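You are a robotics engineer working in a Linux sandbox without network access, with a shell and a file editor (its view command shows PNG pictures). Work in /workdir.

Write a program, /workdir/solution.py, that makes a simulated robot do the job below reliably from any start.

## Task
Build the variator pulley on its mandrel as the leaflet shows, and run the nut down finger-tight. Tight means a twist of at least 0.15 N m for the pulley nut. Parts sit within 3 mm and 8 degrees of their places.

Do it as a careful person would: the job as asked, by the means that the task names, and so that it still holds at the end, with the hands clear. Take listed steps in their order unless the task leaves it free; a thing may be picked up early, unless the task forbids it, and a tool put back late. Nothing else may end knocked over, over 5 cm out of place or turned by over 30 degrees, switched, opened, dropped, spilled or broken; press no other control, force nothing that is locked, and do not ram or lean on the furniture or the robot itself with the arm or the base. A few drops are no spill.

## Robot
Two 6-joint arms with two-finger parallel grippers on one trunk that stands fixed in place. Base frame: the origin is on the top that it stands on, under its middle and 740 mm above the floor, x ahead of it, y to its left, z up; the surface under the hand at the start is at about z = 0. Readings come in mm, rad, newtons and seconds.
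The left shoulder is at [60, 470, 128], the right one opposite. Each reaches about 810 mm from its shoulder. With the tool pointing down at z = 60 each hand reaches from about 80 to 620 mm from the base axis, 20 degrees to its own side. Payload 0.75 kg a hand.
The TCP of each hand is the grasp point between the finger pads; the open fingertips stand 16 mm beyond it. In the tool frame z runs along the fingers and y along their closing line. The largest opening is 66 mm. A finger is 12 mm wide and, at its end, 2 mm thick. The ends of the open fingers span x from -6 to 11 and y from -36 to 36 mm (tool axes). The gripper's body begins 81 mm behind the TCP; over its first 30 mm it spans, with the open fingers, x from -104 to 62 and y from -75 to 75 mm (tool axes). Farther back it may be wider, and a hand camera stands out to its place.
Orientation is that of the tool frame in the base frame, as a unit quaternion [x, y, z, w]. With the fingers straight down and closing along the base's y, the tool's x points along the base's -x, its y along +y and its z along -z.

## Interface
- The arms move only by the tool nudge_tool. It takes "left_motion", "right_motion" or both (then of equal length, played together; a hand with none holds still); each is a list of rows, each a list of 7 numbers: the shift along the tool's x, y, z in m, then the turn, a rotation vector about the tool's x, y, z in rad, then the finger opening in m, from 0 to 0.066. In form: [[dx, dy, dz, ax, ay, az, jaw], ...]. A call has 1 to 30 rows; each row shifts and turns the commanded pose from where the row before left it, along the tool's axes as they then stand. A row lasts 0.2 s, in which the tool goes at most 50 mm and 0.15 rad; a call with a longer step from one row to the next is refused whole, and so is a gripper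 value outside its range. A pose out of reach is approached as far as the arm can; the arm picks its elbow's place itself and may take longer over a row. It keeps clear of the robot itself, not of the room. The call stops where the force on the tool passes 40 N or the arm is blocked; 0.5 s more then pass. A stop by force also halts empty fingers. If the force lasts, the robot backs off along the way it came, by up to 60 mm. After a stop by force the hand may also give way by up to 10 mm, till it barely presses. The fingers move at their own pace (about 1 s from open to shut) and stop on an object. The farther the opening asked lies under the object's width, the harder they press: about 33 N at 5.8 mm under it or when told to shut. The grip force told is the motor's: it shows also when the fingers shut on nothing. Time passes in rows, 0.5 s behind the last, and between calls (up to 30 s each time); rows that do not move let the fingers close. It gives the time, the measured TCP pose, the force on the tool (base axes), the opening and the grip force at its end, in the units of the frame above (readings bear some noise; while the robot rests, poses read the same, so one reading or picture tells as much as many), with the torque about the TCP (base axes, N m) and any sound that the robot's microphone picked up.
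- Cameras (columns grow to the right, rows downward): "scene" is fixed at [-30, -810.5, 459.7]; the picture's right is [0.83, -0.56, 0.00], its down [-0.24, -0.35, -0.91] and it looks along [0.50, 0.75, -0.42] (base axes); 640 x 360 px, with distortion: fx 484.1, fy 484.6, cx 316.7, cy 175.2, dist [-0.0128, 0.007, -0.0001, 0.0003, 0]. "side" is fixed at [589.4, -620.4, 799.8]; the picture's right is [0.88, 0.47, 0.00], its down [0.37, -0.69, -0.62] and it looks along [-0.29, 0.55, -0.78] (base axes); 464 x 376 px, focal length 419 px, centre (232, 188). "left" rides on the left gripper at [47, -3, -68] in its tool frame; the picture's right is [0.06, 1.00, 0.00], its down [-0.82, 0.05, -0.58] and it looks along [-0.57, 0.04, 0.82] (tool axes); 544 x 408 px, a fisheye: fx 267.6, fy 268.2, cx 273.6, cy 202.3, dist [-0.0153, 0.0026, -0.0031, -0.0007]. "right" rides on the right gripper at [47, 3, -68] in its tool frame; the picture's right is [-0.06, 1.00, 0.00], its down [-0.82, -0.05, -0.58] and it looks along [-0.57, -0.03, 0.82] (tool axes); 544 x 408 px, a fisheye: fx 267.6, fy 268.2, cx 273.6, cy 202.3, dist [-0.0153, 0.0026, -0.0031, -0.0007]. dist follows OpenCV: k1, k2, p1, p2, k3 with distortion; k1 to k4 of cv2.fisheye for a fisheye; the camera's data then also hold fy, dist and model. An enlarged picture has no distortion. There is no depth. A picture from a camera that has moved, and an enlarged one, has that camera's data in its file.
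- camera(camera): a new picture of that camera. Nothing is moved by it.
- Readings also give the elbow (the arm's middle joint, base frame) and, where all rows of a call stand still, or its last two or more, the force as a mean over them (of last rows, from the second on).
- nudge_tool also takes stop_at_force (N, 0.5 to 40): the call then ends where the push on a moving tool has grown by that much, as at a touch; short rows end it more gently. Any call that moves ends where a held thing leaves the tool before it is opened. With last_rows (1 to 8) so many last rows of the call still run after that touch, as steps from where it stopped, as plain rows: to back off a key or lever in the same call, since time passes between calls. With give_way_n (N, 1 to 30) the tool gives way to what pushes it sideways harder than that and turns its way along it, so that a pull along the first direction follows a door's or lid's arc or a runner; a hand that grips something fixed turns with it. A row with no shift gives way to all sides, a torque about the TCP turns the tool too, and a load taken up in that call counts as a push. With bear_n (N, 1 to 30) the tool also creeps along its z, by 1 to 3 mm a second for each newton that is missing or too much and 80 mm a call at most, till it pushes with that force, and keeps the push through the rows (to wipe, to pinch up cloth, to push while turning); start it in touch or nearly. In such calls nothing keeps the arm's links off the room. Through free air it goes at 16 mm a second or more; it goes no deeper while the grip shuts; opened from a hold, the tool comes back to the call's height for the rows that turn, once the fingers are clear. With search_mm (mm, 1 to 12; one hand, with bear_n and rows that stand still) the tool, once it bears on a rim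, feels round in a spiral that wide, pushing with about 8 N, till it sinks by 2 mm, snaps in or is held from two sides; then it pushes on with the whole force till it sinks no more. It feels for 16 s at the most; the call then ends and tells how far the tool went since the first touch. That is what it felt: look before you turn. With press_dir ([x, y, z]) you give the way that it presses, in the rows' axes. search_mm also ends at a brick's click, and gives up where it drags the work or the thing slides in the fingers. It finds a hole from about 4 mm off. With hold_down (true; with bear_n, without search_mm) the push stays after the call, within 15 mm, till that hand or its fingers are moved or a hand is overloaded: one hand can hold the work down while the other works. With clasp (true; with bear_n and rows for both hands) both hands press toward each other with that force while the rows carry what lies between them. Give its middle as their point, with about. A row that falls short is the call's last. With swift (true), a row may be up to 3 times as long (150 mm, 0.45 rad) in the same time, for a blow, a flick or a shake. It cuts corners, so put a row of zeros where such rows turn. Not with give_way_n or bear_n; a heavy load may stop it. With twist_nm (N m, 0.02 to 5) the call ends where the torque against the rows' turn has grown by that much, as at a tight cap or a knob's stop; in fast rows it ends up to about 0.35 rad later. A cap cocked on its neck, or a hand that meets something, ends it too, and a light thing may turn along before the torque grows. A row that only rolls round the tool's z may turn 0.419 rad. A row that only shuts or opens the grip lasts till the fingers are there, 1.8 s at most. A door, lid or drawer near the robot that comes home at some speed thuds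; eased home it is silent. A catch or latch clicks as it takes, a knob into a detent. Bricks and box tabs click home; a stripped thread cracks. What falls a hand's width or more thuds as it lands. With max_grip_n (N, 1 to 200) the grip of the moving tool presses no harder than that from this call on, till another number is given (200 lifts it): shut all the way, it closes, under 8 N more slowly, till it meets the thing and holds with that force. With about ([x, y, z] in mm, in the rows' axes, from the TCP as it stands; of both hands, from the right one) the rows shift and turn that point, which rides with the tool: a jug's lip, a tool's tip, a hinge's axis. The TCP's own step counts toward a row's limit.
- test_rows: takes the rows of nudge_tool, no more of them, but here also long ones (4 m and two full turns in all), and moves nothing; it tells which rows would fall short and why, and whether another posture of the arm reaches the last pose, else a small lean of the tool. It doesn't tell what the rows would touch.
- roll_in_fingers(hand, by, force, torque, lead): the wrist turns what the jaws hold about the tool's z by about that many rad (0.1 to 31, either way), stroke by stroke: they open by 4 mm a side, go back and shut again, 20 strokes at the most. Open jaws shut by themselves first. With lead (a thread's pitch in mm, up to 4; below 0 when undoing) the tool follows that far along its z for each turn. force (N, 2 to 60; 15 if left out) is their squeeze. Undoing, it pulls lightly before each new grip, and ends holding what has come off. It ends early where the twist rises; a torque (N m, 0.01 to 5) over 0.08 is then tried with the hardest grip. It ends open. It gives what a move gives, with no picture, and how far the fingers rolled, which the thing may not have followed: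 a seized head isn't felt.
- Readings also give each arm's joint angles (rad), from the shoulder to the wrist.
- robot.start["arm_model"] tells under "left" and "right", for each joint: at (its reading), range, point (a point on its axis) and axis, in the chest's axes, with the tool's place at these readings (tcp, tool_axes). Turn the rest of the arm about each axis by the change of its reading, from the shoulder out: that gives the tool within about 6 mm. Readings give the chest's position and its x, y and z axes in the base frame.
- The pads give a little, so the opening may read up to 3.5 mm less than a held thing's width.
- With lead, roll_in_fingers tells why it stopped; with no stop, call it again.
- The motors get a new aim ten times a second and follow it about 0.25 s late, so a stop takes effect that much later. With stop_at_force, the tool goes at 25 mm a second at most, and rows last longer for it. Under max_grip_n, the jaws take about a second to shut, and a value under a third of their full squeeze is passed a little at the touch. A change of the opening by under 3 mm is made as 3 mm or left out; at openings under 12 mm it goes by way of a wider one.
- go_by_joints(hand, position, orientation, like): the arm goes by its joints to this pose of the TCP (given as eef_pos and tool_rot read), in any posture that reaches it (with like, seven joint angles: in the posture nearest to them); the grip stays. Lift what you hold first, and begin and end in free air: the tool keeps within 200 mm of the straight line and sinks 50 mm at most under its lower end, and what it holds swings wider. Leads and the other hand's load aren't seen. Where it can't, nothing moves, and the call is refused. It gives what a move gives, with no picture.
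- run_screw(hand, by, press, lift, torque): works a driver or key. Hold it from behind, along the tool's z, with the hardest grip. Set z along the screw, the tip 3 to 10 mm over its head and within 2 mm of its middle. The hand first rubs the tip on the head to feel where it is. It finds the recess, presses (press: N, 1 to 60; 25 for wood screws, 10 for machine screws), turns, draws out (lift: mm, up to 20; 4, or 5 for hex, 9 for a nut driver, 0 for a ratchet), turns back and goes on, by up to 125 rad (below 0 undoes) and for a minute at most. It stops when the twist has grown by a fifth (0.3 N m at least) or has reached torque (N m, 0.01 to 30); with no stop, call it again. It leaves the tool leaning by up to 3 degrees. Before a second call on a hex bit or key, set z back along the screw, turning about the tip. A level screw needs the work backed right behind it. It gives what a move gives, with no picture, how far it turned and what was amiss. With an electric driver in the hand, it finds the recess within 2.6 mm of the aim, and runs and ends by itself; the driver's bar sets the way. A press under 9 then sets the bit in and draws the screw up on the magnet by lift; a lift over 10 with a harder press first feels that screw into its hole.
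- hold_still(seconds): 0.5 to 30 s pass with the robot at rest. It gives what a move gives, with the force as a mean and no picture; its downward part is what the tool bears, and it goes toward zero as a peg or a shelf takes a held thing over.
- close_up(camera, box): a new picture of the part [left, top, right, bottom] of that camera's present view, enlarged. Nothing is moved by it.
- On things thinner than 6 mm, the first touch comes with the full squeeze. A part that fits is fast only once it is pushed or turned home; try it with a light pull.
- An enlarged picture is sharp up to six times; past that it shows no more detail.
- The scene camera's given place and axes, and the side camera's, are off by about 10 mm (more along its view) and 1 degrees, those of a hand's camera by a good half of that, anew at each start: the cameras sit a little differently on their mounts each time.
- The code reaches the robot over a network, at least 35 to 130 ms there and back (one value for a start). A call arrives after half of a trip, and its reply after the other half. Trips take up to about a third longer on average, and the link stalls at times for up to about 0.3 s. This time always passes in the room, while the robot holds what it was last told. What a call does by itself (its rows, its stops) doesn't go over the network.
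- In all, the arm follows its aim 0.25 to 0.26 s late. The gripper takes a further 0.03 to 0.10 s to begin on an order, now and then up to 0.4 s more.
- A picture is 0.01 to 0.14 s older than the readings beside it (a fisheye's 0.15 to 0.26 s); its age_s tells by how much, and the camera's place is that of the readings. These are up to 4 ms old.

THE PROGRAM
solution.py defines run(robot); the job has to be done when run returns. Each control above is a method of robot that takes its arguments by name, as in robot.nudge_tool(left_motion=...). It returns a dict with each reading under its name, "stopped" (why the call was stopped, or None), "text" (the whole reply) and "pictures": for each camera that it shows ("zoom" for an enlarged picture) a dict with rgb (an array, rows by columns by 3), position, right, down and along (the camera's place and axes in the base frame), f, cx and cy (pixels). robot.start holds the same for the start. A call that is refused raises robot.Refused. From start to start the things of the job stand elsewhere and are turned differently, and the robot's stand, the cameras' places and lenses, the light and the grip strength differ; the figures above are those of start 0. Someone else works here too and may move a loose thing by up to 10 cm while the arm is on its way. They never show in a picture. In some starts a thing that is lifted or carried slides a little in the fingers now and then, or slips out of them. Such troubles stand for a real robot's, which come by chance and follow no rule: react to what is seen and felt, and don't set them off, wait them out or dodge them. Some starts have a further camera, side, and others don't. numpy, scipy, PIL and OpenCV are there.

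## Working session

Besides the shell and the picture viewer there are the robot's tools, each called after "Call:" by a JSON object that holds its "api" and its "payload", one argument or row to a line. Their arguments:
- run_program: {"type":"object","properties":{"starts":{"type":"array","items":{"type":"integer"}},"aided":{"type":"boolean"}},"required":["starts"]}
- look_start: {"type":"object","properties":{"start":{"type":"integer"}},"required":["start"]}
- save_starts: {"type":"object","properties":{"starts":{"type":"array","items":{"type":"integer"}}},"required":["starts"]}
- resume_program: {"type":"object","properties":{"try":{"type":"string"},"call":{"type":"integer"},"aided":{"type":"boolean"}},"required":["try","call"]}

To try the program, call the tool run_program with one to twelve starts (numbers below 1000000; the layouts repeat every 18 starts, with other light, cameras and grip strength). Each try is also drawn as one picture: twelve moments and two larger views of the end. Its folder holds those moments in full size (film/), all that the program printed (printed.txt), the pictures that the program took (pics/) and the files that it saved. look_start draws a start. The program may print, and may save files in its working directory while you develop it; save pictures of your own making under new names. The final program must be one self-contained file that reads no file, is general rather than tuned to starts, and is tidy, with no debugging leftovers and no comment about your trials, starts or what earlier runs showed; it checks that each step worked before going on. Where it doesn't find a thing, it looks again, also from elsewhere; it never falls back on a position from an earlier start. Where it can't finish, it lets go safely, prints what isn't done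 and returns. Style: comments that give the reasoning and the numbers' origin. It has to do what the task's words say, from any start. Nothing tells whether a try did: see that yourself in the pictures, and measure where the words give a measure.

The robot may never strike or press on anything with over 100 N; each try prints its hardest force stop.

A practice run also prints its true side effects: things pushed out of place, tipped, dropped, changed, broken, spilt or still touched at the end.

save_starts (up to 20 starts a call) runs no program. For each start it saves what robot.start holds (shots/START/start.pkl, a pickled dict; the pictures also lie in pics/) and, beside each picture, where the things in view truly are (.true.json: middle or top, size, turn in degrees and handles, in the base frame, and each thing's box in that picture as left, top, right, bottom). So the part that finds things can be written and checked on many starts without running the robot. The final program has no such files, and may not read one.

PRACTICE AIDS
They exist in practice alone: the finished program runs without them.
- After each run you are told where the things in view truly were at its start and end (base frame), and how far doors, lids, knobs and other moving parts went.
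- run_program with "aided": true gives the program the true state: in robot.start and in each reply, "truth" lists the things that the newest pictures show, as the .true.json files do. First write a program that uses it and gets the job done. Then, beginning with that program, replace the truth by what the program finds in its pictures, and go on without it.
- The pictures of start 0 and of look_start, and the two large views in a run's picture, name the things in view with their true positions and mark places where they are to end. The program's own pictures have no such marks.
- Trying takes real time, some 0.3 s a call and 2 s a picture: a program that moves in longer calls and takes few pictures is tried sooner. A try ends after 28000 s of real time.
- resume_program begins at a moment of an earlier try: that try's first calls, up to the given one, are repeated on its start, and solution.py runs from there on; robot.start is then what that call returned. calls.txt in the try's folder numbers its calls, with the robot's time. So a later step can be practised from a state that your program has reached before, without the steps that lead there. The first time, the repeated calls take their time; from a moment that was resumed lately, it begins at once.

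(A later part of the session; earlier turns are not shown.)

```bash
cd /workdir; sed -n 141,300p src/n_job.py
```

```text
        part, kind, width = plan.part, plan.kind, plan.kind.widths[grip]
        approach = kind.grips[grip] @ skew.turn
        tool = placement @ approach
        roomy = plan.heights.hand_overlap(tool[None], width + skew.wider + SPARE, TIGHT, skew.leeway)[0] <= kind.slack
        hand.opening = opening = width + skew.wider + (SPARE if roomy else SNUG)
        hand.failures.append(tool)      # until it has worked
        hand.travel(raised(tool, HOVER + kind.radius))
        view = hand.look(part.middle, kind.radius + 14)
        near = [thing for thing in self.room.things(part) if norm(thing.middle - part.middle) < thing.kind.radius + 70]
        fit = best_fits(view, kind, [turned(Z * a * DEG, part.middle) @ placement for a in (0, -8, 8)],
                        [12, 12, 3, 2, 2, 8], 12, triangles_of(near), keep=2)[0]
        part.pose = kind.equivalent(fit.pose, placement)
        shift, turn = kind.mismatch(part.pose, placement)
        say('  hover', round(fit.match, 2), round(fit.support), difference(part.pose, placement) / [1, 1, 1, DEG, DEG, DEG])  # DBG
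        keep('hover', view, [(kind.shape, fit.pose)])  # DBG
        if fit.match < 0.6 or shift > 8 or turn > 12:
            hand.failures.pop()
            self.lose(part, apply(placement, kind.middle))
            raise Setback('it is not as it was')
        tool = part.pose @ approach
        hand.creep(raised(tool, 4), 1.0)
        if hand.sink(tool, 0) > (1.8 if kind is WASHER else 3):      # about half of what the fingers would get hold of
            raise Setback('the fingers met something')
        hand.set_fingers(0)
        say('  grip', hand.read('grip_width'), hand.read('finger_force'), (hand.tool - tool)[:3, 3])  # DBG
        if not hand.holds(width, skew.wider):
            hand.set_fingers(opening)
            raise Setback('the fingers missed it')
        hand.load, hand.hold, hand.grip, self.misses = part, inv(hand.tool) @ part.pose, grip, 0
        hand.hold[1, 3] = inv(approach)[1, 3]       # the fingers centre it between them
        if not skew.wider or hand.read('grip_width') < width:
            hand.hold = skew.turn @ hand.hold       # and as a rule they turn it square
        else:
            self.misses = MISSES
        try:
            hand.move(raised(hand.tool, 30))
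        except Setback:     # it has slipped out, or the fingers have caught what it lies on
            self.abandon(hand)
            raise
        hand.failures.pop()
        hand.inspect_load()
        return hand

    def deliver(self, hand, seat):
        """Take the held part to its seat, or to the table if it needs another grip."""
        goal, final = self.plan(hand.load, seat).destination(hand, regrip=self.misses >= MISSES)
        say('deliver', hand.side, final, goal[:3, 3], 'lean %.0f' % (angle_between((goal @ inv(hand.hold))[:3, 2], -Z) / DEG))  # DBG
        hand.failures.append(goal @ inv(hand.hold))
        self.misses += 1
        if final:
            self.build_in(hand, seat, inv(self.stack.frame) @ goal)
        else:
            self.set_down(hand, goal)
        hand.failures.pop()

    def let_go(self, hand, placement, rise):
        part, hand.load = hand.load, None
        part.pose = placement
        hand.set_fingers(hand.read('grip_width') + SNUG + 2.5)      # the pads give 1.5 mm of that
        hand.move(raised(hand.tool, rise))

    def set_down(self, hand, goal):
        hand.travel(raised(goal @ inv(hand.hold), HOVER))
        if hand.inspect_load():
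            tool = goal @ inv(hand.hold)
            hand.creep(raised(tool, 3), 1.5)
            if hand.sink(tool, 4.5) > 4:
                raise Setback('something is in the way')
            self.let_go(hand, goal, HOVER)
        else:       # however it lies in the fingers, it is safe to let go of once it touches
            hand.sink(goal @ inv(hand.hold), 15)
            self.abandon(hand)
            hand.move(raised(hand.tool, 2 * HOVER))

    def look_past_load(self, hand, hover, height):
        """Find the stack from as near a pose as the held part allows."""
        tip = apply(self.stack.frame, hexagon(9, TIP_Z))
        back, aside = unit(np.cross(Z, hover[:3, 1])), unit(hover[:3, 1] * (1, 1, 0))
        shifts = [back * b + aside * a for b in (0, -12, 12, -24, 24) for a in (0, -40, 40, -70, 70, -100, 100)]
        tools = pose(np.array(shifts)) @ hover
        free = hand.chain.allows(np.array([hand.chain.reaching(tool) for tool in tools]), 2)
        heights = self.room.heights(hand.load)
        free &= heights.hand_overlap(tools, hand.read('grip_width'), 2 * ROOMY) <= 0
        free &= heights.overlap(tools, apply(hand.hold, hand.load.kind.corners), 2 * ROOMY) <= 0
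        cost = [norm(shift) - 150 * hand.would_see(hand.chain.forward(hand.chain.reaching(tool)), tip) + 300 * (not ok)
                for shift, tool, ok in zip(shifts, tools, free)]
        hand.travel(tools[np.argmin(cost)])
        self.stack.locate(self.stack.look(hand), height, apply(hand.tool @ hand.hold, hand.load.kind.shape.triangles))

    def build_in(self, hand, seat, placement):
        """Lower the held part into its seat, where it is to lie like that in the stack's frame."""
        part, stack = hand.load, self.stack
        foot = apply(placement, part.kind.corners)[:, 2].min()
        clear = TIP_Z + 16 - foot

        def seated():
            return stack.frame @ placement @ inv(hand.hold)

        self.look_past_load(hand, raised(seated(), clear), foot + seat.entry)
        hand.move(raised(seated(), clear))
        if not hand.inspect_load():
            raise Setback('it cannot be made out in the fingers')
        tool = seated()
        hand.creep(raised(tool, seat.entry + 2), 0.5)
        left = hand.sink(tool, 3)
        for size in (2, 3, 4):
            if left > 2.2:
                # A guide is only moved toward its rib, which stops it over the notch; sideways it would drag the plate round.
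                outward = (stack.frame @ placement)[:3, 0]
                hand.wiggle(tool, [size * math.sin(a) * -outward if part.kind is GUIDE else polar(size, a)
                                   for a in np.arange(1, 9) * 45 * DEG])
                left = hand.sink(tool, 3)
        if left > 2.2:
            hand.move(raised(tool, clear))
            raise Setback(f'it stuck {left:.0f} mm above its seat')
        self.let_go(hand, stack.frame @ placement, max(TIP_Z + 30 - hand.tool[2, 3], 30))
        stack.put(part, seat, placement)
        self.verify(hand, part)

    def verify(self, hand, part):
        """See that a part is in its seat: from where the hand is, and if that isn't clear, from two other sides."""
        sides = []
        for attempt in range(3):
            with contextlib.suppress(Setback):
                if attempt:
                    hand = self.lookout.visit(part.middle, 170, 25, sides)
                sides.append(unit(part.middle - hand.camera[:3, 3]))
                if self.stack.confirms(self.stack.look(hand), part):
                    return
        self.lose(part, part.middle)
        raise Setback('it is not in its seat')


def run(robot):
    job = Job(robot)
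    try:
        job.run()
    except (GivenUp, Setback, robot.Refused) as reason:
        left = collections.Counter(seat.kind.name for seat in (job.stack.empty_seats() if job.stack else SEATS))
        print(f'Not done: {reason}. Still to do:', *(f'{n} x {name},' for name, n in left.items()), 'tightening the nut.')
        say('NOT DONE', reason)  # DBG
    job.withdraw()
    pickle.dump(ARMLOG, open('arm.pkl', 'wb'))  # DBG
```

```bash
cd /workdir; for s in 28 30 15; do echo == $s; grep -n "choose washer" -A60 runs/024_start$s/out.txt | cut -c1-220 | head -70; done
```

```text
== 28
572:choose washer 3.7 right 0 skew [0. 0. 0.] [ 274.31 -167.19    9.37] 880.5
573-  hover 0.73 106 [ 0.39 -1.14 -0.06  0.34  0.17  0.  ]
574-    [k093]
575-   creep 33.3 3.05
576-   creep 14.8 0.64
577-   creep 6.3 0.53
578-   creep 1.4 1.00
579-   creep -0.1 0.60
580-   sink 0.0 [1.43 0.64 3.3 ] [-1.7, -4.2, 15.0]
581-SETBACK the fingers met something
582:choose washer 3.7 right 0 skew [0. 0. 0.] [ 274.71 -168.34    9.31] 897.8
583-  hover 0.7 97 [ 0.06  0.39  0.31 -0.12 -0.14 -0.  ]
584-    [k094]
585-   creep 32.5 0.02
586-   creep 13.4 0.72
587-   creep 4.2 0.54
588-   creep 1.0 0.37
589-   sink 0.0 [0.41 0.13 2.82] [-1.3, -4.5, 13.0]
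590-SETBACK the fingers met something
591:choose washer 3.7 right 0 skew [0. 0. 0.] [ 274.76 -167.95    9.62] 907.4
592-  hover 0.77 119 [-0.69  0.29  0.14  0.33  0.27  0.  ]
593-    [k095]
594-   creep 38.0 0.62
595-   creep 15.5 2.21
596-   creep 6.7 0.89
597-   creep 6.9 0.73
598-   creep 6.8 0.76
599-SETBACK the right hand was stopped: stopped in row 2 (right hand): the force on the tool passed its limit at 42 N (the readings are from after the stop); the commanded pose is now the measured one
600:choose washer 3.6 right 0 skew [0. 0. 0.] [ 274.08 -167.67    9.76] 919.9
601-  hover 0.78 124 [ 0.49 -0.28 -0.09 -0.16 -0.41 -0.  ]
602-    [k096]
603-   creep 30.7 3.16
604-   creep 12.2 0.32
605-   creep 4.2 1.51
606-   creep 0.6 0.49
607-   sink 0.0 [-0.03  0.46  2.51] [0.5, 3.4, 11.9]
608-SETBACK the fingers met something
609:choose washer 4.0 right 0 skew [0. 0. 0.] [ 274.56 -167.94    9.67] 931.9
610-  hover 0.76 116 [0.08 0.29 0.13 0.17 0.09 0.  ]
611-    [k097]
612-   creep 37.2 1.06
613-   creep 16.3 0.85
614-   creep 6.5 0.98
615-   creep 5.9 0.73
616-   creep 5.8 0.83
617-   creep 5.8 0.82
618-   creep 5.8 0.88
619-   creep 5.8 1.13
620-SETBACK the right hand was stopped: stopped in row 1 (right hand): the force on the tool passed its limit at 46 N (the readings are from after the stop); the commanded pose is now the measured one
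621:choose washer 4.0 right 0 skew [0. 0. 0.] [ 274.64 -167.65    9.8 ] 946.7
622-  hover 0.77 118 [ 0.06 -0.19 -0.14 -0.4  -0.05 -0.  ]
623-    [k098]
624-   creep 31.2 0.51
625-   creep 10.5 1.04
626-   creep 2.9 0.43
627-   sink 1.9 [-0.03  1.87  4.74] [1.8, 3.2, 12.3]
628-SETBACK the fingers met something
629:choose washer 5.1 right 5 skew [0. 0. 0.] [ 274.7  -167.84    9.66] 962.0
630-  hover 0.77 93 [ 0.17 -0.05 -0.12  2.54 -0.9   0.01]
631-    [k099]
632-   creep 33.5 0.74
633-   creep 15.6 1.26
634-   creep 6.0 0.63
635-   creep 1.3 1.26
636-   creep -0.4 1.71
637-   creep 11.6 0.67
638-   creep 4.2 1.95
639-   creep 1.5 1.40
640-   creep 1.6 1.48
641-   creep 0.0 0.52
== 30
480:choose washer 1.1 right 1 skew [0. 0. 0.] [ 315.3  -243.15   18.56] 740.8
481-  hover 0.5 32 [-0.55 -0.48  0.6   0.91 -4.82 -0.01]
482-    [k081]
483-SETBACK it is not as it was
484-search washer [ 315.3  -243.15   18.56]
485-examine [ 186. -678.    0.] 52 [('washer', 0.2, -65), ('washer', 0.2, -65), ('washer', 0.19, -67)]
486-examine [ 250. -236.    0.] 12 [('washer', 0.26, -44), ('washer', 0.26, -45), ('washer', 0.23, -54)]
487-examine [168. -90.   0.] 16 [('washer', 0.21, -61), ('washer', 0.21, -63), ('washer', 0.2, -66)]
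488-  stack 0.67 93 [-0.16  0.37 -0.06] [-0.36 -0.23 -0.13]
489-    [k082]
490-    [k083]
491-  SEATED washer 0.46 11 5.3 9.8 [-2.19 -1.62 -4.71 -3.89  9.    0.  ]
492-find_on [(0.48, 24), (0.42, 7), (0.5, 31), (0.49, 30), (0.39, -3), (0.49, 19), (0.0, 0), (0.49, 25), (0.49, 24)]
493-  stack 0.63 76 [-0.28 -0.84 -0.58] [-0.32 -0.1  -0.22]
494-    [k084]
495-    [k085]
496-  SEATED washer 0.4 -1 2.3 12.9 [ -0.96  -0.58  -2.02 -12.88  -0.89   0.  ]
497-find_on [(0.4, 0), (0.4, 0), (0.43, 9), (0.0, 0), (0.44, 5), (0.0, 0), (0.37, -6), (0.41, 3), (0.38, -8)]
498-examine [254.  -18.    9.6] 60 [('washer', 0.3, -29), ('washer', 0.29, -34), ('washer', 0.27, -38)]
499-examine [ 198. -676.    0.] 68 [('washer', 0.21, -61), ('washer', 0.19, -67), ('washer', 0.18, -71)]
500-examine [168. -90.   0.] 14 [('washer', 0.23, -53), ('washer', 0.22, -57), ('washer', 0.22, -58)]
501-examine [298. -78.   0.] 16 [('washer', 0.2, -65), ('washer', 0.19, -68), ('washer', 0.18, -70)]
502-  stack 0.68 95 [0.58 0.69 0.72] [-0.29 -0.25  0.27]
503-    [k086]
504-    [k087]
505-  SEATED washer 0.27 -35 0.8 1.2 [ 0.32  0.19  0.71  0.34 -1.16  0.  ]
506-find_on [(0.49, 28), (0.5, 33), (0.51, 34), (0.5, 32), (0.39, -4), (0.0, 0), (0.5, 31), (0.54, 34), (0.43, 9)]
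507-  stack 0.63 78 [-0.09  0.13  0.27] [-0.38 -0.13 -0.27]
508-    [k088]
509-    [k089]
510-  SEATED washer 0.38 -6 0.6 12.2 [  0.37  -0.76   0.21 -11.26  -4.57   0.  ]
511-find_on [(0.44, 6), (0.52, 15), (0.38, -3), (0.35, -15), (0.0, 0), (0.0, 0), (0.0, 0), (0.0, 0), (0.32, -14)]
512-examine [ 150. -682.    0.] 76 [('washer', 0.24, -52), ('washer', 0.24, -54), ('washer', 0.21, -61)]
513-examine [ 250. -236.    0.] 12 [('washer', 0.23, -54), ('washer', 0.23, -55), ('washer', 0.23, -56)]
514-  stack 0.68 97 [-0.34  0.08 -0.66] [-0.4  -0.21  0.18]
515-    [k090]
516-    [k091]
517-  SEATED washer 0.39 -1 6.0 7.1 [-2.36 -1.42 -5.38 -3.99  5.89  0.  ]
518-find_on [(0.5, 31), (0.51, 36), (0.52, 38), (0.51, 35), (0.4, -1), (0.0, 0), (0.47, 23), (0.58, 40), (0.44, 10)]
519-  stack 0.65 82 [ 0.23 -0.06  0.33] [-0.39 -0.14 -0.33]
520-    [k092]
521-    [k093]
522-  SEATED washer 0.38 -6 1.9 9.4 [ 0.75 -1.59  1.15 -9.28 -1.27  0.  ]
523-find_on [(0.47, 11), (0.47, 11), (0.44, 7), (0.36, -13), (0.27, -12), (0.0, 0), (0.46, 14), (0.0, 0), (0.38, -7)]
524-NOT DONE no washer was found
== 15
484:choose washer 5.0 right 2 skew [0. 0. 0.] [ 361.78 -146.43   13.99] 722.7
485-  hover 0.58 56 [ 0.11  0.42 -0.54  4.51 -0.87 -0.03]
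486-    [k081]
487-SETBACK it is not as it was
488-search washer [ 361.78 -146.43   13.99]
489-examine [ 362. -146.   12.] 32 [('washer', 0.72, 104), ('washer', 0.72, 104), ('washer', 0.71, 102)]
490:choose washer 4.8 right 2 skew [0. 0. 0.] [ 361.84 -145.66   13.45] 742.6
491-  hover 0.6 64 [-0.33 -0.24 -0.08  4.37 -0.11  0.02]
492-    [k082]
493-   creep 35.3 2.17
494-   creep 17.4 1.92
495-   creep 6.4 0.93
496-   creep 0.3 0.62
497-   sink 0.0 [0.83 1.61 3.15] [1.1, 0.9, 3.9]
498-   sink -1.5 [0.95 1.54 1.16] [1.1, 1.5, 3.4]
499-   sink -3.0 [ 0.94  1.64 -0.71] [0.4, 1.2, 4.0]
500-  grip 27.7 25.5 [ 0.99  1.67 -1.07]
501-   firm 0.66 73  moved 0.65 73
502-  hold 0.66 73 [-0.37  0.08 -0.1  -0.41  4.3   0.03] 27.7
503-    [k083]
504-deliver right False [230.   0.   0.] lean 9
505-   firm 0.66 73  moved 0.66 74
506-  hold 0.66 73 [ 0.09 -0.03 -0.05  0.04  0.35 -0.01] 27.7
507-    [k084]
508-   creep 21.4 3.88
509-   creep 10.5 2.73
510-   creep 4.7 2.32
511-   creep 1.7 1.64
512-   creep 0.6 0.75
513-   sink -1.4 [0.55 0.65 3.76] [0.1, -0.5, 10.1]
514:choose washer 0.7 left 2 skew [0. 0. 0.] [230.    0.    1.5] 765.8
515-  hover 0.77 118 [ 1.17  0.3   0.66  0.11  0.04 -0.  ]
516-    [k085]
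517-   creep 28.1 6.80
518-   creep 11.4 4.18
519-   creep 4.3 0.47
520-   creep 1.0 0.70
521-   sink 0.0 [ 0.71 -0.38  1.02] [-2.2, 7.2, 3.9]
522-   sink -1.5 [ 0.77 -0.47  0.95] [-4.1, 10.4, 6.8]
523-  grip 27.7 24.8 [ 0.89 -0.95  0.99]
524-   firm 0.48 22  moved 0.68 79
525-  hold 0.68 79 [-0.98  0.1  -0.14  0.09  0.15 -0.01] 27.7
526-    [k086]
527-deliver left True [338.96  87.72  88.33] lean 4
528-  stack 0.71 81 [-0.19 -0.71 -0.54] [0.2  0.41 0.68]
529-    [k087]
530-   firm 0.67 77  moved 0.67 76
531-  hold 0.67 77 [ 0.06  0.05 -0.12 -0.33  0.17  0.02] 27.7
532-    [k088]
533-   creep 15.1 2.06
534-   creep 5.1 2.84
535-   creep 0.8 1.11
536-   creep 10.9 2.09
537-   creep 4.2 0.23
538-   creep 0.7 0.70
539-   sink 11.6 [ 0.73 -0.29 12.93] [6.5, -9.7, 1.4]
540-   sink 6.6 [ 1.13 -0.62 11.86] [-0.3, 0.9, 10.9]
541-   wiggle [-0.13 -0.16  8.68] [9.7, -10.8, -0.1]
542-   sink 3.7 [ 0.23 -0.14  4.34] [0.7, -1.1, 5.3]
543-   sink -1.3 [ 0.45 -0.41  0.96] [0.2, -0.9, 8.4]
544-   sink -3.0 [ 0.59 -0.45  0.3 ] [-2.4, 3.7, 9.0]
545-  stack 0.69 88 [0.3  0.06 0.35] [ 0.28  0.39 -0.18]
546-    [k089]
547-    [k090]
548-  SEATED washer 0.8 104 0.2 0.5 [ 0.07 -0.03  0.16 -0.18 -0.5   0.  ]
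549-choose nut 0.0 left 0 skew [0. 0. 0.] [193.62  58.26   7.17] 805.5
550-  hover 0.71 124 [-0.52 -0.69  0.84  1.77 -0.32 -0.64]
551-    [k091]
552-   creep 34.9 0.43
553-   creep 15.1 0.50
```

```bash
cd /workdir; grep -v "creep\|sink" runs/024_start17/out.txt | tail -70 | cut -c1-220; ls runs/024_start17 | tail -30
```

```text
    [k071]
SETBACK it is not as it was
search slide guide [ 292.84 -176.85   12.52]
examine [ 290. -180.    0.] 20 [('slide guide', 0.63, 75), ('slide guide', 0.62, 71), ('slide guide', 0.62, 62)]
examine [ 290. -180.    0.] 20 [('slide guide', 0.64, 79), ('slide guide', 0.63, 76), ('slide guide', 0.61, 61)]
examine [ 290. -180.    0.] 20 [('slide guide', 0.68, 91), ('slide guide', 0.66, 75), ('slide guide', 0.6, 71)]
choose slide guide 23.9 right 107 skew [0. 0. 0.] [ 299.4  -176.47   11.63] 805.4
  hover 0.54 30 [  6.01   0.66 -10.49   2.85   1.72   0.35]
    [k072]
SETBACK it is not as it was
search slide guide [ 299.4  -176.47   11.63]
examine [ 294. -176.    0.] 16 [('slide guide', 0.46, 24), ('slide guide', 0.47, 23), ('slide guide', 0.44, 12)]
examine [ 244.  -192.     7.7] 28 [('slide guide', 0.6, 66), ('slide guide', 0.56, 60), ('slide guide', 0.54, 48)]
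examine [ 244.  -192.     7.7] 28 [('slide guide', 0.44, 11), ('slide guide', 0.43, 10), ('slide guide', 0.43, 9)]
choose slide guide 24.6 right 34 skew [0. 0. 0.] [ 235.83 -178.      9.72] 853.9
  hover 0.28 -36 [10.27  6.65 -0.17 -1.3  -6.01  1.31]
    [k073]
SETBACK it is not as it was
search slide guide [ 235.83 -178.      9.72]
examine [ 292. -184.    0.] 32 [('slide guide', 0.59, 70), ('slide guide', 0.61, 62), ('slide guide', 0.6, 59)]
examine [ 292. -184.    0.] 32 [('slide guide', 0.59, 47), ('slide guide', 0.59, 46), ('slide guide', 0.61, 44)]
examine [ 292. -184.    0.] 32 [('slide guide', 0.58, 63), ('slide guide', 0.57, 58), ('slide guide', 0.57, 44)]
examine [ 272.  -126.     9.6] 34 [('slide guide', 0.64, 37), ('slide guide', 0.51, 32), ('slide guide', 0.61, 27)]
examine [ 272.  -126.     9.6] 34 [('slide guide', 0.53, 40), ('slide guide', 0.55, 26), ('slide guide', 0.62, 26)]
examine [ 272.  -126.     9.6] 34 [('slide guide', 0.55, 36), ('slide guide', 0.57, 28), ('slide guide', 0.48, 23)]
examine [228.  -88.    9.6] 34 [('slide guide', 0.61, 70), ('slide guide', 0.59, 62), ('slide guide', 0.54, 52)]
examine [228.  -88.    9.6] 34 [('slide guide', 0.56, 26), ('slide guide', 0.61, 26), ('slide guide', 0.63, 23)]
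examine [228.  -88.    9.6] 34 [('slide guide', 0.0, 0), ('slide guide', 0.0, 0), ('slide guide', 0.0, 0)]
SETBACK no grip on it is within reach
search slide guide [227.16 -73.67  38.89]
  stack 0.72 105 [-0.14 -0.13 -0.49] [-0.61 -0.33 -0.72]
    [k074]
    [k075]
  SEATED slide guide 0.51 15 4.4 7.4 [ 0.43 -0.26 -4.28 -3.2  -6.68  1.78]
find_on [(0.61, 56), (0.53, 49), (0.58, 63), (0.69, 74), (0.6, 73), (0.58, 62)]
    [k076]
choose slide guide 7.9 left 94 skew [0. 0. 0.] [259.7  -42.01  81.17] 999.6
  hover 0.27 -28 [-9.17  7.18  0.42  0.12 -1.31 -0.21]
    [k077]
SETBACK it is not as it was
search slide guide [259.7  -42.01  81.17]
  stack 0.73 102 [-0.09 -0.14 -0.1 ] [-0.38 -0.22 -0.06]
    [k078]
    [k079]
  SEATED slide guide 0.58 35 4.4 3.4 [ 1.09 -1.33  3.82  1.61  3.01  0.02]
find_on [(0.63, 47), (0.86, 83), (0.64, 72), (0.7, 83), (0.51, 37), (0.55, 45)]
    [k080]
choose slide guide 7.8 left 130 skew [0. 0. 0.] [257.15 -40.62  81.87] 1045.7
  hover 0.79 31 [ -0.29   1.09 -12.51   1.62  -1.02  -0.14]
    [k081]
SETBACK it is not as it was
search slide guide [257.15 -40.62  81.87]
  stack 0.73 100 [0.   0.1  0.05] [-0.34 -0.19 -0.04]
    [k082]
    [k083]
  SEATED slide guide 0.58 35 2.7 4.7 [ 0.55 -2.34 -0.84 -0.94  4.65  1.79]
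find_on [(0.64, 47), (0.86, 79), (0.6, 63), (0.67, 61), (0.55, 45), (0.53, 40)]
    [k084]
choose slide guide 17.8 left 78 skew [0. 0. 0.] [342.22 -67.66  95.43] 1085.7
  hover 0.22 -30 [-6.03 16.27  6.97  3.58 -4.68 -7.09]
    [k085]
SETBACK it is not as it was
search slide guide [342.22 -67.66  95.43]
  stack 0.71 98 [-0.04  0.   -0.26] [-0.26 -0.47  0.32]
    [k086]
    [k087]
  SEATED slide guide 0.47 9 2.9 2.2 [ 0.06  0.53 -2.81  0.13  2.19  0.27]
find_on [(0.64, 78), (0.67, 89), (0.61, 37), (0.63, 76), (0.84, 82), (0.83, 58)]
    [k088]
NOT DONE the slide guide could not be built in
k064_hover.jpg
k065_hold.jpg
k066_stack.jpg
k067_hold.jpg
k068_stack.jpg
k069_seated.jpg
k070_hover.jpg
k071_hover.jpg
k072_hover.jpg
k073_hover.jpg
k074_stack.jpg
k075_seated.jpg
k076_find_on.jpg
k077_hover.jpg
k078_stack.jpg
k079_seated.jpg
k080_find_on.jpg
k081_hover.jpg
k082_stack.jpg
k083_seated.jpg
k084_find_on.jpg
k085_hover.jpg
k086_stack.jpg
k087_seated.jpg
k088_find_on.jpg
out.txt
pics
printed.txt
room.pkl
solution.py
```

```bash
cd /workdir; cat mont.py; python mont.py v/a.jpg 3 0.6 runs/024_start28/k093_hover.jpg runs/024_start28/k095_hover.jpg runs/024_start30/k081_hover.jpg runs/024_start15/k081_hover.jpg runs/024_start17/k070_hover.jpg runs/024_start17/k073_hover.jpg; grep -n "survey\|examine" runs/024_start17/out.txt | head -40 | cut -c1-700; grep -n "choose" runs/024_start17/out.txt
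```

```text
import sys
from PIL import Image, ImageDraw
def mont(files,out,cols=2,scale=1.0,label=True):
    ims=[Image.open(f).convert('RGB') for f in files]
    ims=[i.resize((int(i.width*scale),int(i.height*scale)),Image.LANCZOS) for i in ims]
    w=max(i.width for i in ims);h=max(i.height for i in ims)
    rows=(len(ims)+cols-1)//cols
    M=Image.new('RGB',(w*cols,h*rows))
    for k,i in enumerate(ims):
        if label: ImageDraw.Draw(i).text((3,3),'/'.join(files[k].split('/')[-3:]),fill=(255,255,0))
        M.paste(i,((k%cols)*w,(k//cols)*h))
    M.save(out)
if __name__=='__main__':
    mont(sys.argv[4:],sys.argv[1],int(sys.argv[2]),float(sys.argv[3]))
12:examine [134. 214.   0.] 88 [('ramp plate', 0.81, 310), ('ramp plate', 0.81, 310), ('sliding face', 0.22, -181)]
13:examine [336. 120.   0.] 116 [('sliding face', 0.77, 379), ('sliding face', 0.77, 379)]
14:examine [ 224. -218.   12.] 20 [('roller', 0.83, 97), ('roller', 0.83, 96), ('roller', 0.5, 32)]
15:examine [ 188. -218.   12.] 20 [('roller', 0.83, 98), ('roller', 0.83, 97), ('roller', 0.5, 33)]
16:examine [ 224. -264.   12.] 18 [('roller', 0.84, 100), ('roller', 0.83, 98), ('roller', 0.47, 22)]
17:examine [ 188. -264.   12.] 20 [('roller', 0.83, 99), ('roller', 0.83, 97), ('roller', 0.44, 13)]
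18:examine [ 318.  -294.    11.7] 32 [('washer', 0.76, 116), ('washer', 0.76, 116), ('washer', 0.75, 115)]
19:examine [ 188. -310.   12.] 20 [('roller', 0.8, 117), ('roller', 0.57, 48), ('roller', 0.43, 11)]
20:examine [ 226. -310.   12.] 20 [('roller', 0.78, 123), ('roller', 0.78, 122), ('roller', 0.37, -10)]
21:examine [298. 240.   0.] 28 [('nut', 0.79, 166), ('nut', 0.79, 166), ('nut', 0.53, 35)]
22:examine [ 164. -192.    0.] 18 [('slide guide', 0.61, 70), ('slide guide', 0.52, 38), ('slide guide', 0.51, 28)]
23:examine [  34. -112.    0.] 18 [('slide guide', 0.72, 109), ('slide guide', 0.72, 108), ('slide guide', 0.69, 86)]
24:examine [ 206.  -334.     8.1] 18 [('steel bush', 0.55, 60), ('steel bush', 0.55, 58), ('slide guide', 0.54, 45)]
25:examine [ 206.  -334.     8.1] 18 [('slide guide', 0.51, 21), ('slide guide', 0.45, 6), ('slide guide', 0.43, 3)]
26:examine [ 206.  -334.     8.1] 18 [('slide guide', 0.58, 60), ('slide guide', 0.55, 44), ('steel bush', 0.54, 40)]
27:examine [ 288. -182.    0.] 28 [('slide guide', 0.6, 66), ('slide guide', 0.6, 66), ('slide guide', 0.57, 62)]
28:examine [ 288. -182.    0.] 28 [('slide guide', 0.53, 46), ('slide guide', 0.49, 30), ('slide guide', 0.45, 17)]
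29:examine [ 288. -182.    0.] 28 [('slide guide', 0.66, 64), ('slide guide', 0.55, 49), ('slide guide', 0.53, 43)]
30:examine [132. -60.   0.] 22 [('slide guide', 0.83, 141), ('slide guide', 0.83, 141), ('slide guide', 0.73, 98)]
31:examine [184. -64.   0.] 22 [('steel bush', 0.81, 177), ('steel bush', 0.48, 32), ('steel bush', 0.47, 32)]
32:survey 186.9 [('ramp plate', array([135.96, 213.85,   4.01])), ('sliding face', array([335.94, 122.06,  20.17])), ('roller', array([ 225.38, -217.72,   17.84])), ('roller', array([ 187.29, -217.86,   17.92])), ('roller', array([ 224.8 , -262.9 ,   17.73])), ('roller', array([ 187.23, -262.8 ,   17.74])), ('washer', array([ 317.44, -293.72,   14.75])), ('roller', array([ 187.39, -307.06,   17.72])), ('roller', array([ 225.44, -307.99,   17.42])), ('nut', array([298.48, 242.2 ,   6.79])), ('slide guide', array([ 164.04, -193.36,    7.51])), ('slide guide', array([  35.39, -113.  ,   10.16])), ('slide guide', array([133.03, -62.65,   9.54])), ('steel bush', array([182.29, -73.32,  16.82]))] 
440:examine [ 292. -180.    0.] 20 [('slide guide', 0.59, 61), ('slide guide', 0.59, 61), ('slide guide', 0.58, 53)]
441:examine [ 292. -180.    0.] 20 [('slide guide', 0.68, 92), ('slide guide', 0.65, 82), ('slide guide', 0.62, 71)]
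447:examine [ 290. -180.    0.] 20 [('slide guide', 0.63, 75), ('slide guide', 0.62, 71), ('slide guide', 0.62, 62)]
448:examine [ 290. -180.    0.] 20 [('slide guide', 0.64, 79), ('slide guide', 0.63, 76), ('slide guide', 0.61, 61)]
449:examine [ 290. -180.    0.] 20 [('slide guide', 0.68, 91), ('slide guide', 0.66, 75), ('slide guide', 0.6, 71)]
455:examine [ 294. -176.    0.] 16 [('slide guide', 0.46, 24), ('slide guide', 0.47, 23), ('slide guide', 0.44, 12)]
456:examine [ 244.  -192.     7.7] 28 [('slide guide', 0.6, 66), ('slide guide', 0.56, 60), ('slide guide', 0.54, 48)]
457:examine [ 244.  -192.     7.7] 28 [('slide guide', 0.44, 11), ('slide guide', 0.43, 10), ('slide guide', 0.43, 9)]
463:examine [ 292. -184.    0.] 32 [('slide guide', 0.59, 70), ('slide guide', 0.61, 62), ('slide guide', 0.6, 59)]
464:examine [ 292. -184.    0.] 32 [('slide guide', 0.59, 47), ('slide guide', 0.59, 46), ('slide guide', 0.61, 44)]
465:examine [ 292. -184.    0.] 32 [('slide guide', 0.58, 63), ('slide guide', 0.57, 58), ('slide guide', 0.57, 44)]
466:examine [ 272.  -126.     9.6] 34 [('slide guide', 0.64, 37), ('slide guide', 0.51, 32), ('slide guide', 0.61, 27)]
467:examine [ 272.  -126.     9.6] 34 [('slide guide', 0.53, 40), ('slide guide', 0.55, 26), ('slide guide', 0.62, 26)]
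468:examine [ 272.  -126.     9.6] 34 [('slide guide', 0.55, 36), ('slide guide', 0.57, 28), ('slide guide', 0.48, 23)]
469:examine [228.  -88.    9.6] 34 [('slide guide', 0.61, 70), ('slide guide', 0.59, 62), ('slide guide', 0.54, 52)]
470:examine [228.  -88.    9.6] 34 [('slide guide', 0.56, 26), ('slide guide', 0.61, 26), ('slide guide', 0.63, 23)]
471:examine [228.  -88.    9.6] 34 [('slide guide', 0.0, 0), ('slide guide', 0.0, 0), ('slide guide', 0.0, 0)]
33:choose steel bush 0.0 right 8 skew [0. 0. 0.] [182.29 -73.32  16.82] 262.4
76:choose sliding face 1.7 left 1 skew [0. 0. 0.] [335.94 122.06  20.17] 299.1
113:choose roller 2.2 right 0 skew [0. 0. 0.] [ 187.29 -217.86   17.92] 340.4
146:choose roller 3.4 right 0 skew [0. 0. 0.] [ 187.23 -262.8    17.74] 375.9
178:choose roller 3.3 right 0 skew [0. 0. 0.] [ 225.38 -217.72   17.84] 410.0
212:choose roller 2.6 right 0 skew [0. 0. 0.] [ 187.39 -307.06   17.72] 444.7
244:choose roller 1.9 right 0 skew [0. 0. 0.] [ 224.8  -262.9    17.73] 477.9
276:choose roller 1.8 right 0 skew [0. 0. 0.] [ 225.44 -307.99   17.42] 514.2
308:choose ramp plate 1.8 left 2 skew [0. 0. 0.] [135.96 213.85   4.01] 544.8
351:choose slide guide 2.6 right 19 skew [0. 0. 0.] [133.03 -62.65   9.54] 598.0
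383:choose slide guide 7.8 right 22 skew [0. 0. 0.] [  35.39 -113.     10.16] 637.2
405:choose slide guide 0.2 right 18 skew [0. 0. 0.] [ 130. -330.   10.] 680.4
435:choose slide guide 32.3 right 36 skew [-13.86   1.96  14.87] [ 164.04 -193.36    7.51] 709.6
442:choose slide guide 23.1 right 107 skew [0. 0. 0.] [ 292.84 -176.85   12.52] 749.9
450:choose slide guide 23.9 right 107 skew [0. 0. 0.] [ 299.4  -176.47   11.63] 805.4
458:choose slide guide 24.6 right 34 skew [0. 0. 0.] [ 235.83 -178.      9.72] 853.9
480:choose slide guide 7.9 left 94 skew [0. 0. 0.] [259.7  -42.01  81.17] 999.6
491:choose slide guide 7.8 left 130 skew [0. 0. 0.] [257.15 -40.62  81.87] 1045.7
502:choose slide guide 17.8 left 78 skew [0. 0. 0.] [342.22 -67.66  95.43] 1085.7
```

View /workdir/v/a.jpg

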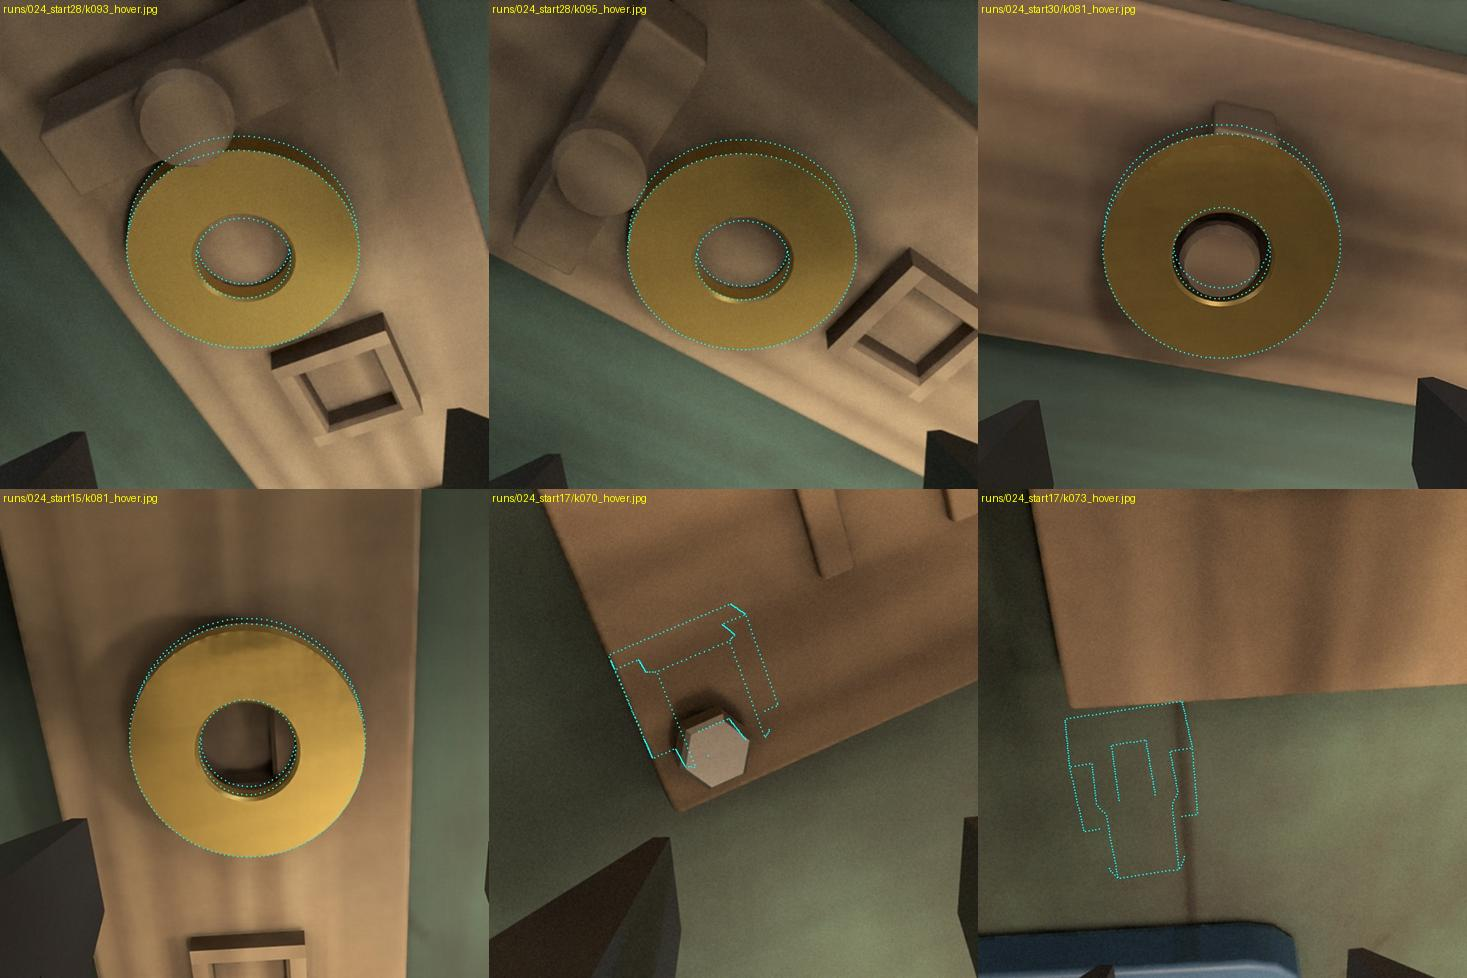

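```bash
cd /workdir; cat dev.py; cat p1.py | head -50; ls shots | head -30 | tr '\n' ' '; ls runs/024_start28/pics | head -40 | tr '\n' ' '; ls runs | tr '\n' ' '; df -h . | tail -1
```

```text
import glob,json,pickle,os
for _f in sorted(glob.glob('/workdir/src/[a-y]_*.py')): exec(compile(open(_f).read(),_f,'exec'))
from PIL import Image
np.set_printoptions(precision=2,suppress=True,linewidth=200)
def pic(f):
    d=json.load(open(f[:-4]+'.json')); d['rgb']=np.array(Image.open(f).convert('RGB')); return d
def draw(view,items,scale=1,color=(0,255,255),im=None):
    if im is None: im=cv2.resize(view.rgb,None,fx=scale,fy=scale,interpolation=cv2.INTER_CUBIC)
    for shape,T in items:
        hid=np.concatenate([np.zeros((0,3,3))]+[apply(t,s.triangles) for s,t in items if s is not shape])
        p,t=view.edge_samples(shape,T,hid)
        for u in (view.pixels(p)+.5)*scale-.5:
            cv2.circle(im,(int(round(u[0])),int(round(u[1]))),0 if scale<2 else 1,color,-1)
    return im
def tile(ims,cols,out):
    h=max(i.shape[0] for i in ims);w=max(i.shape[1] for i in ims);rows=-(-len(ims)//cols)
    M=np.zeros((rows*h,cols*w,3),np.uint8)
    for k,i in enumerate(ims): M[k//cols*h:k//cols*h+i.shape[0],k%cols*w:k%cols*w+i.shape[1]]=i
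    Image.fromarray(M).save(out)
def shapefit(make,par,free,views,poses,reaches,group=None,verbose=True):
    """fit shape parameters + one object pose per group of views"""
    par=dict(par); poses=[p.copy() for p in poses]; group=group or list(range(len(views)))
    for reach in reaches:
        sh=make(**par); shs=[]
        for k in free:
            shs.append(make(**{**par,k:par[k]+1e-4}))
        n=len(free)+6*len(poses); H=np.eye(n)*1e-3; g=np.zeros(n); rows=[]
        for v,gi in zip(views,group):
            T=poses[gi]; eye=apply(inv(T),v.eye)
            P,Tn=sh.samples(eye); seen=v.sees(apply(T,P),apply(T,sh.triangles))
            P,Tn=P[seen],Tn[seen]; W=apply(T,P)
            px,nr=v.edge_normals(W,Tn@T[:3,:3].T)
            off,st=v.find_edges(px,nr,reach)
            J=np.zeros((len(P),n))
            for j,s2 in enumerate(shs):
                P2=s2.samples(eye)[0]
                if len(P2)!=len(seen): P2=2*sh.samples(eye)[0]-make(**{**par,free[j]:par[free[j]]-1e-4}).samples(eye)[0]
                J[:,j]=np.sum((v.pixels(apply(T,P2[seen]))-px)*nr,1)/1e-4
            for j in range(6):
                d=np.zeros(6);d[j]=1e-4
                J[:,len(free)+6*gi+j]=np.sum((v.pixels(apply(displaced(T,d),P))-px)*nr,1)/1e-4
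            rows.append((J,off,st))
        J,off,st=[np.vstack(a) for a in zip(*rows)]
        x=np.zeros(n); damp=np.r_[np.full(len(free),.05),np.tile([.01,.01,.01,100,100,100],len(poses))]
        for sp in [reach/2,reach/2,reach/3,reach/3,reach/4,reach/4]:
            sp=max(sp,.7)
            w=edge_weights(off-(J@x)[:,None],st,sp); ws=w.sum(1)
            x=np.linalg.solve(J.T@(J*ws[:,None])/sp**2+np.diag(damp),J.T@(w*off).sum(1)/sp**2)
        for j,k in enumerate(free): par[k]+=x[j]
        poses=[displaced(T,x[len(free)+6*i:][:6]) for i,T in enumerate(poses)]
    C=np.linalg.inv(J.T@(J*ws[:,None])/sp**2+np.diag(damp))
    if verbose: print('match',ws.mean().round(2),'rms',np.sqrt((w*(off-(J@x)[:,None])**2).sum()/w.sum()).round(2),{k:(round(float(par[k]),2),round(float(C[j,j]**.5),2)) for j,k in enumerate(free)})
    return par,poses
def pnp(view,pts,px,T):
    from scipy.optimize import least_squares
    r=least_squares(lambda x:np.r_[(view.pixels(apply(displaced(T,x),pts))-px).ravel(),x[3:]*10],np.zeros(6)); return displaced(T,r.x)
COL=[(220,0,0),(0,140,0),(0,0,230),(200,140,0),(160,0,160),(0,160,160),(0,0,0)]
def plot(series,title='',size=(400,300),lines=False,xl=None,yl=None):
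    W,H=size; im=np.full((H,W,3),255,np.uint8); A=np.vstack([np.c_[x,y] for x,y in series])
    lo,hi=A.min(0),A.max(0)
    if xl: lo[0],hi[0]=xl
    if yl: lo[1],hi[1]=yl
    sp=np.maximum(hi-lo,1e-9); lo=lo-.05*sp; sp=sp*1.1
    f=lambda x,y:(int((x-lo[0])/sp[0]*W),int(H-(y-lo[1])/sp[1]*H))
    for k in (0,1):
        st=10**np.floor(np.log10(sp[k]/4)); st*= 1 if sp[k]/st<12 else 2 if sp[k]/st<24 else 5
        for v in np.arange(np.ceil(lo[k]/st),(lo[k]+sp[k])/st)*st:
            c=(150,)*3 if abs(v)<1e-9 else (225,)*3
            if k==0: u=f(v,0)[0]; cv2.line(im,(u,0),(u,H),c); cv2.putText(im,'%g'%v,(u+2,H-3),0,.35,(0,0,0))
            else: u=f(0,v)[1]; cv2.line(im,(0,u),(W,u),c); cv2.putText(im,'%g'%v,(2,u-2),0,.35,(0,0,0))
    for i,(x,y) in enumerate(series):
        P=[f(a,b) for a,b in zip(x,y)]
        for p in P: cv2.circle(im,p,2,COL[i%7],-1)
        if lines: cv2.polylines(im,[np.int32(P)],False,COL[i%7])
    cv2.putText(im,title,(40,14),0,.5,(0,0,0)); return im
def say(*a): print(*a)
def keep(*a): pass
def dump(*a): pass
def dump_hold(*a): pass
ARMLOG=[]
from dev import *
import time,sys
NAME={'steel bush':BUSH,'sliding pulley face':FACE,'ramp plate':PLATE,'roller weight':ROLLER,'slide guide':GUIDE,'thick washer':WASHER,'pulley nut':NUT}
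class H: pass
def truth(s):
    T={}
    for f in glob.glob(f'shots/{s}/pics/*.true.json'):
        d=json.load(open(f))
        if isinstance(d,dict): d=d.get('things',d)
        for t in d: T[(t['name'],tuple(t['centre']))]=t
    return list(T.values())
def world(s):
    st=pickle.load(open(f'shots/{s}/start.pkl','rb')); hands=[]
    for side in('left','right'):
        h=H(); h.side=side; h.chain=Chain(st,side); h.failures=[]; h.parked=False; hands.append(h)
    room=Room([h.chain for h in hands]); T=truth(s)
    R=np.array([t['centre'] for t in T if t['name']=='roller weight']); c=np.array([np.median(R[:,0]),R[:,1].mean(),0])
    c=np.round((c-(10,-15,0))/50)*50+(10,-15,0) if s!=0 else np.array([310,-315,0.]); c[0]=(np.round((np.mean(R[:,0])-10)/50))*50+10; m=c+(80,205,0); room.mandrel=Part(MANDREL,upright(m))
    def rect(x0,x1,y0,y1,z): room.ground[int(x0-CORNER[0]):int(x1-CORNER[0]),int(y0-CORNER[1]):int(y1-CORNER[1])]=z
    rect(c[0]-45,c[0]+45,c[1]-78,c[1]+78,8); rect(c[0]-30,c[0]+30,c[1]-63,c[1]+63,12); rect(c[0]+85,c[0]+130,c[1]-115,c[1]+90,11); rect(m[0]-65,m[0]+65,m[1]-75,m[1]+75,9.6); rect(620,840,-690,690,600)
    for t in T:
        p=np.array(t['centre'],float); g=p*(1,1,0)+Z*t['foot_top_z'][0]
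        if t['name']=='leaflet': room.leaflet=Part(LEAFLET,upright(p*(1,1,0),(t['yaw']+90)*DEG)@pose(-X*96)); continue
        k=NAME[t['name']]
        if k is ROLLER: P=pose(p,spin(Z,AX)@spin(Y,-90*DEG))
        elif t['tilt'] in(90,180): 
            P=k.resting(-Z if t['tilt']==180 else X,g,7)[0]; P=turned(Z*(t['yaw']+90)*DEG,p)@P
        else: P=upright(g,t['yaw']*DEG)
        room.parts.append(Part(k,P))
    return hands,room
AX=0
if __name__=='__main__':
  for s in map(int,sys.argv[1:]):
    hands,room=world(s); stack=Stack(room); out=[]; t0=time.time(); tm=0
    for seat in SEATS:
        o=seat.kind.name.split()[-1]+':'
        for n in range(5):
            t1=time.time()
            plans=[Plan(hands,room,p,stack.frame@seat.pose,seat.entry) for p in room.loose(seat.kind)]
            G=[p.first_grip(False) for p in plans]
            if min(g[0] for g in G)>STOP_COST: plans=plans[:1] if n==0 else [p for p in plans if p.part is last]; G=[p.first_grip(True) for p in plans]
            if min(g[0] for g in G)>3*STOP_COST: G+=[p.first_grip(True,k) for p in plans for k in SKEWS]
            cost,plan,h,P,g,sk=min(G,key=lambda g:g[0]); last=plan.part; o+='~%.0f'%sk.cost if sk.cost else ''
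            if cost==np.inf: o+=' INF'; room.parts.remove(last); break
            k=seat.kind; h.hold=inv(k.grips[g]); h.grip=g; lean=lambda P:'%.0f'%(angle_between((P@k.grips[g])[:3,2],-Z)/DEG)
            D,fin=plan.destination(h,False); o+=f' {h.side[0]}{cost:.0f}[{lean(P)}>{lean(D)}]'; tm=max(tm,time.time()-t1)
            if fin: stack.put(last,seat,seat.pose); break
            last.pose=D; o+='(%.0f,%.0f)'%tuple(D[:2,3])
        out.append(o)
    print(s,'%.0fs/%.0f'%(time.time()-t0,tm),'  '.join(out),flush=True)
0 1 10 11 12 13 14 15 16 17 2 3 4 5 6 7 8 9 000_left.json 000_left.png 000_right.json 000_right.png 000_scene.json 000_scene.png 000_side.json 000_side.png 006_zoom.json 006_zoom.png 008_zoom.json 008_zoom.png 012_zoom.json 012_zoom.png 014_zoom.json 014_zoom.png 017_left.json 017_left.png 019_left.json 019_left.png 021_left.json 021_left.png 024_left.json 024_left.png 028_right.json 028_right.png 030_right.json 030_right.png 032_right.json 032_right.png 035_right.json 035_right.png 038_zoom.json 038_zoom.png 040_zoom.json 040_zoom.png 044_zoom.json 044_zoom.png 046_zoom.json 046_zoom.png 002_start0 003_start0 004_start0 005_start0 006_start0 006_start10 006_start5 007_start4 008_start21 008_start3 009_start3 010_start22 010_start4 011_start22 011_start4 011_start40 012_start22 012_start4 012_start40 013_start19 013_start25 013_start27 013_start30 013_start31 013_start35 014_start25 015_start0 015_start4 015_start8 016_start0 016_start4 017_start0 017_start4 018_start1 018_start2 018_start3 018_start4 018_start5 018_start6 019_start4 020_start4 021_start7 022_start7 023_start10 023_start11 023_start12 023_start13 023_start8 023_start9 024_start14 024_start15 024_start16 024_start17 024_start28 024_start30 /dev/vda        252G  3.7G   78G   5% /
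```

```bash
cd /workdir; python mont.py v/a.jpg 3 1.0 runs/024_start28/pics/030_right.png runs/024_start30/pics/030_right.png runs/024_start15/pics/030_right.png runs/024_start17/pics/030_right.png runs/024_start17/pics/028_right.png runs/024_start14/pics/030_right.png; grep "choose washer" runs/024_start28/out.txt | cut -c1-100
```

```text
choose washer 3.7 right 0 skew [0. 0. 0.] [ 274.31 -167.19    9.37] 880.5
choose washer 3.7 right 0 skew [0. 0. 0.] [ 274.71 -168.34    9.31] 897.8
choose washer 3.7 right 0 skew [0. 0. 0.] [ 274.76 -167.95    9.62] 907.4
choose washer 3.6 right 0 skew [0. 0. 0.] [ 274.08 -167.67    9.76] 919.9
choose washer 4.0 right 0 skew [0. 0. 0.] [ 274.56 -167.94    9.67] 931.9
choose washer 4.0 right 0 skew [0. 0. 0.] [ 274.64 -167.65    9.8 ] 946.7
choose washer 5.1 right 5 skew [0. 0. 0.] [ 274.7  -167.84    9.66] 962.0
choose washer 4.4 right 0 skew [0. 0. 0.] [ 274.85 -167.96    9.54] 979.1
choose washer 4.3 right 0 skew [0. 0. 0.] [ 274.93 -167.82    9.75] 997.0
choose washer 5.3 right 5 skew [0. 0. 0.] [ 274.87 -167.65    9.61] 1007.9
choose washer 5.4 right 5 skew [0. 0. 0.] [ 274.77 -168.17   10.07] 1019.2
choose washer 3.9 right 0 skew [0. 0. 0.] [ 274.57 -167.82    9.97] 1033.2
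choose washer 5.5 right 5 skew [0. 0. 0.] [ 274.51 -167.84    9.73] 1044.9
choose washer 5.3 right 5 skew [0. 0. 0.] [ 274.71 -167.86   10.27] 1057.5
choose washer 5.6 right 5 skew [0. 0. 0.] [ 274.89 -167.71    9.47] 1078.2
choose washer 6.1 right 0 skew [0. 0. 0.] [ 274.78 -167.81   10.09] 1089.0Traceback (most recent call last):
  File "/workdir/mont.py", line 14, in <module>
    mont(sys.argv[4:],sys.argv[1],int(sys.argv[2]),float(sys.argv[3]))
    ~~~~^^^^^^^^^^^^^^^^^^^^^^^^^^^^^^^^^^^^^^^^^^^^^^^^^^^^^^^^^^^^^^
  File "/workdir/mont.py", line 4, in mont
    ims=[Image.open(f).convert('RGB') for f in files]
         ~~~~~~~~~~^^^
    fp = builtins.open(filename, "rb")
FileNotFoundError: [Errno 2] No such file or directory: 'runs/024_start14/pics/030_right.png'
```

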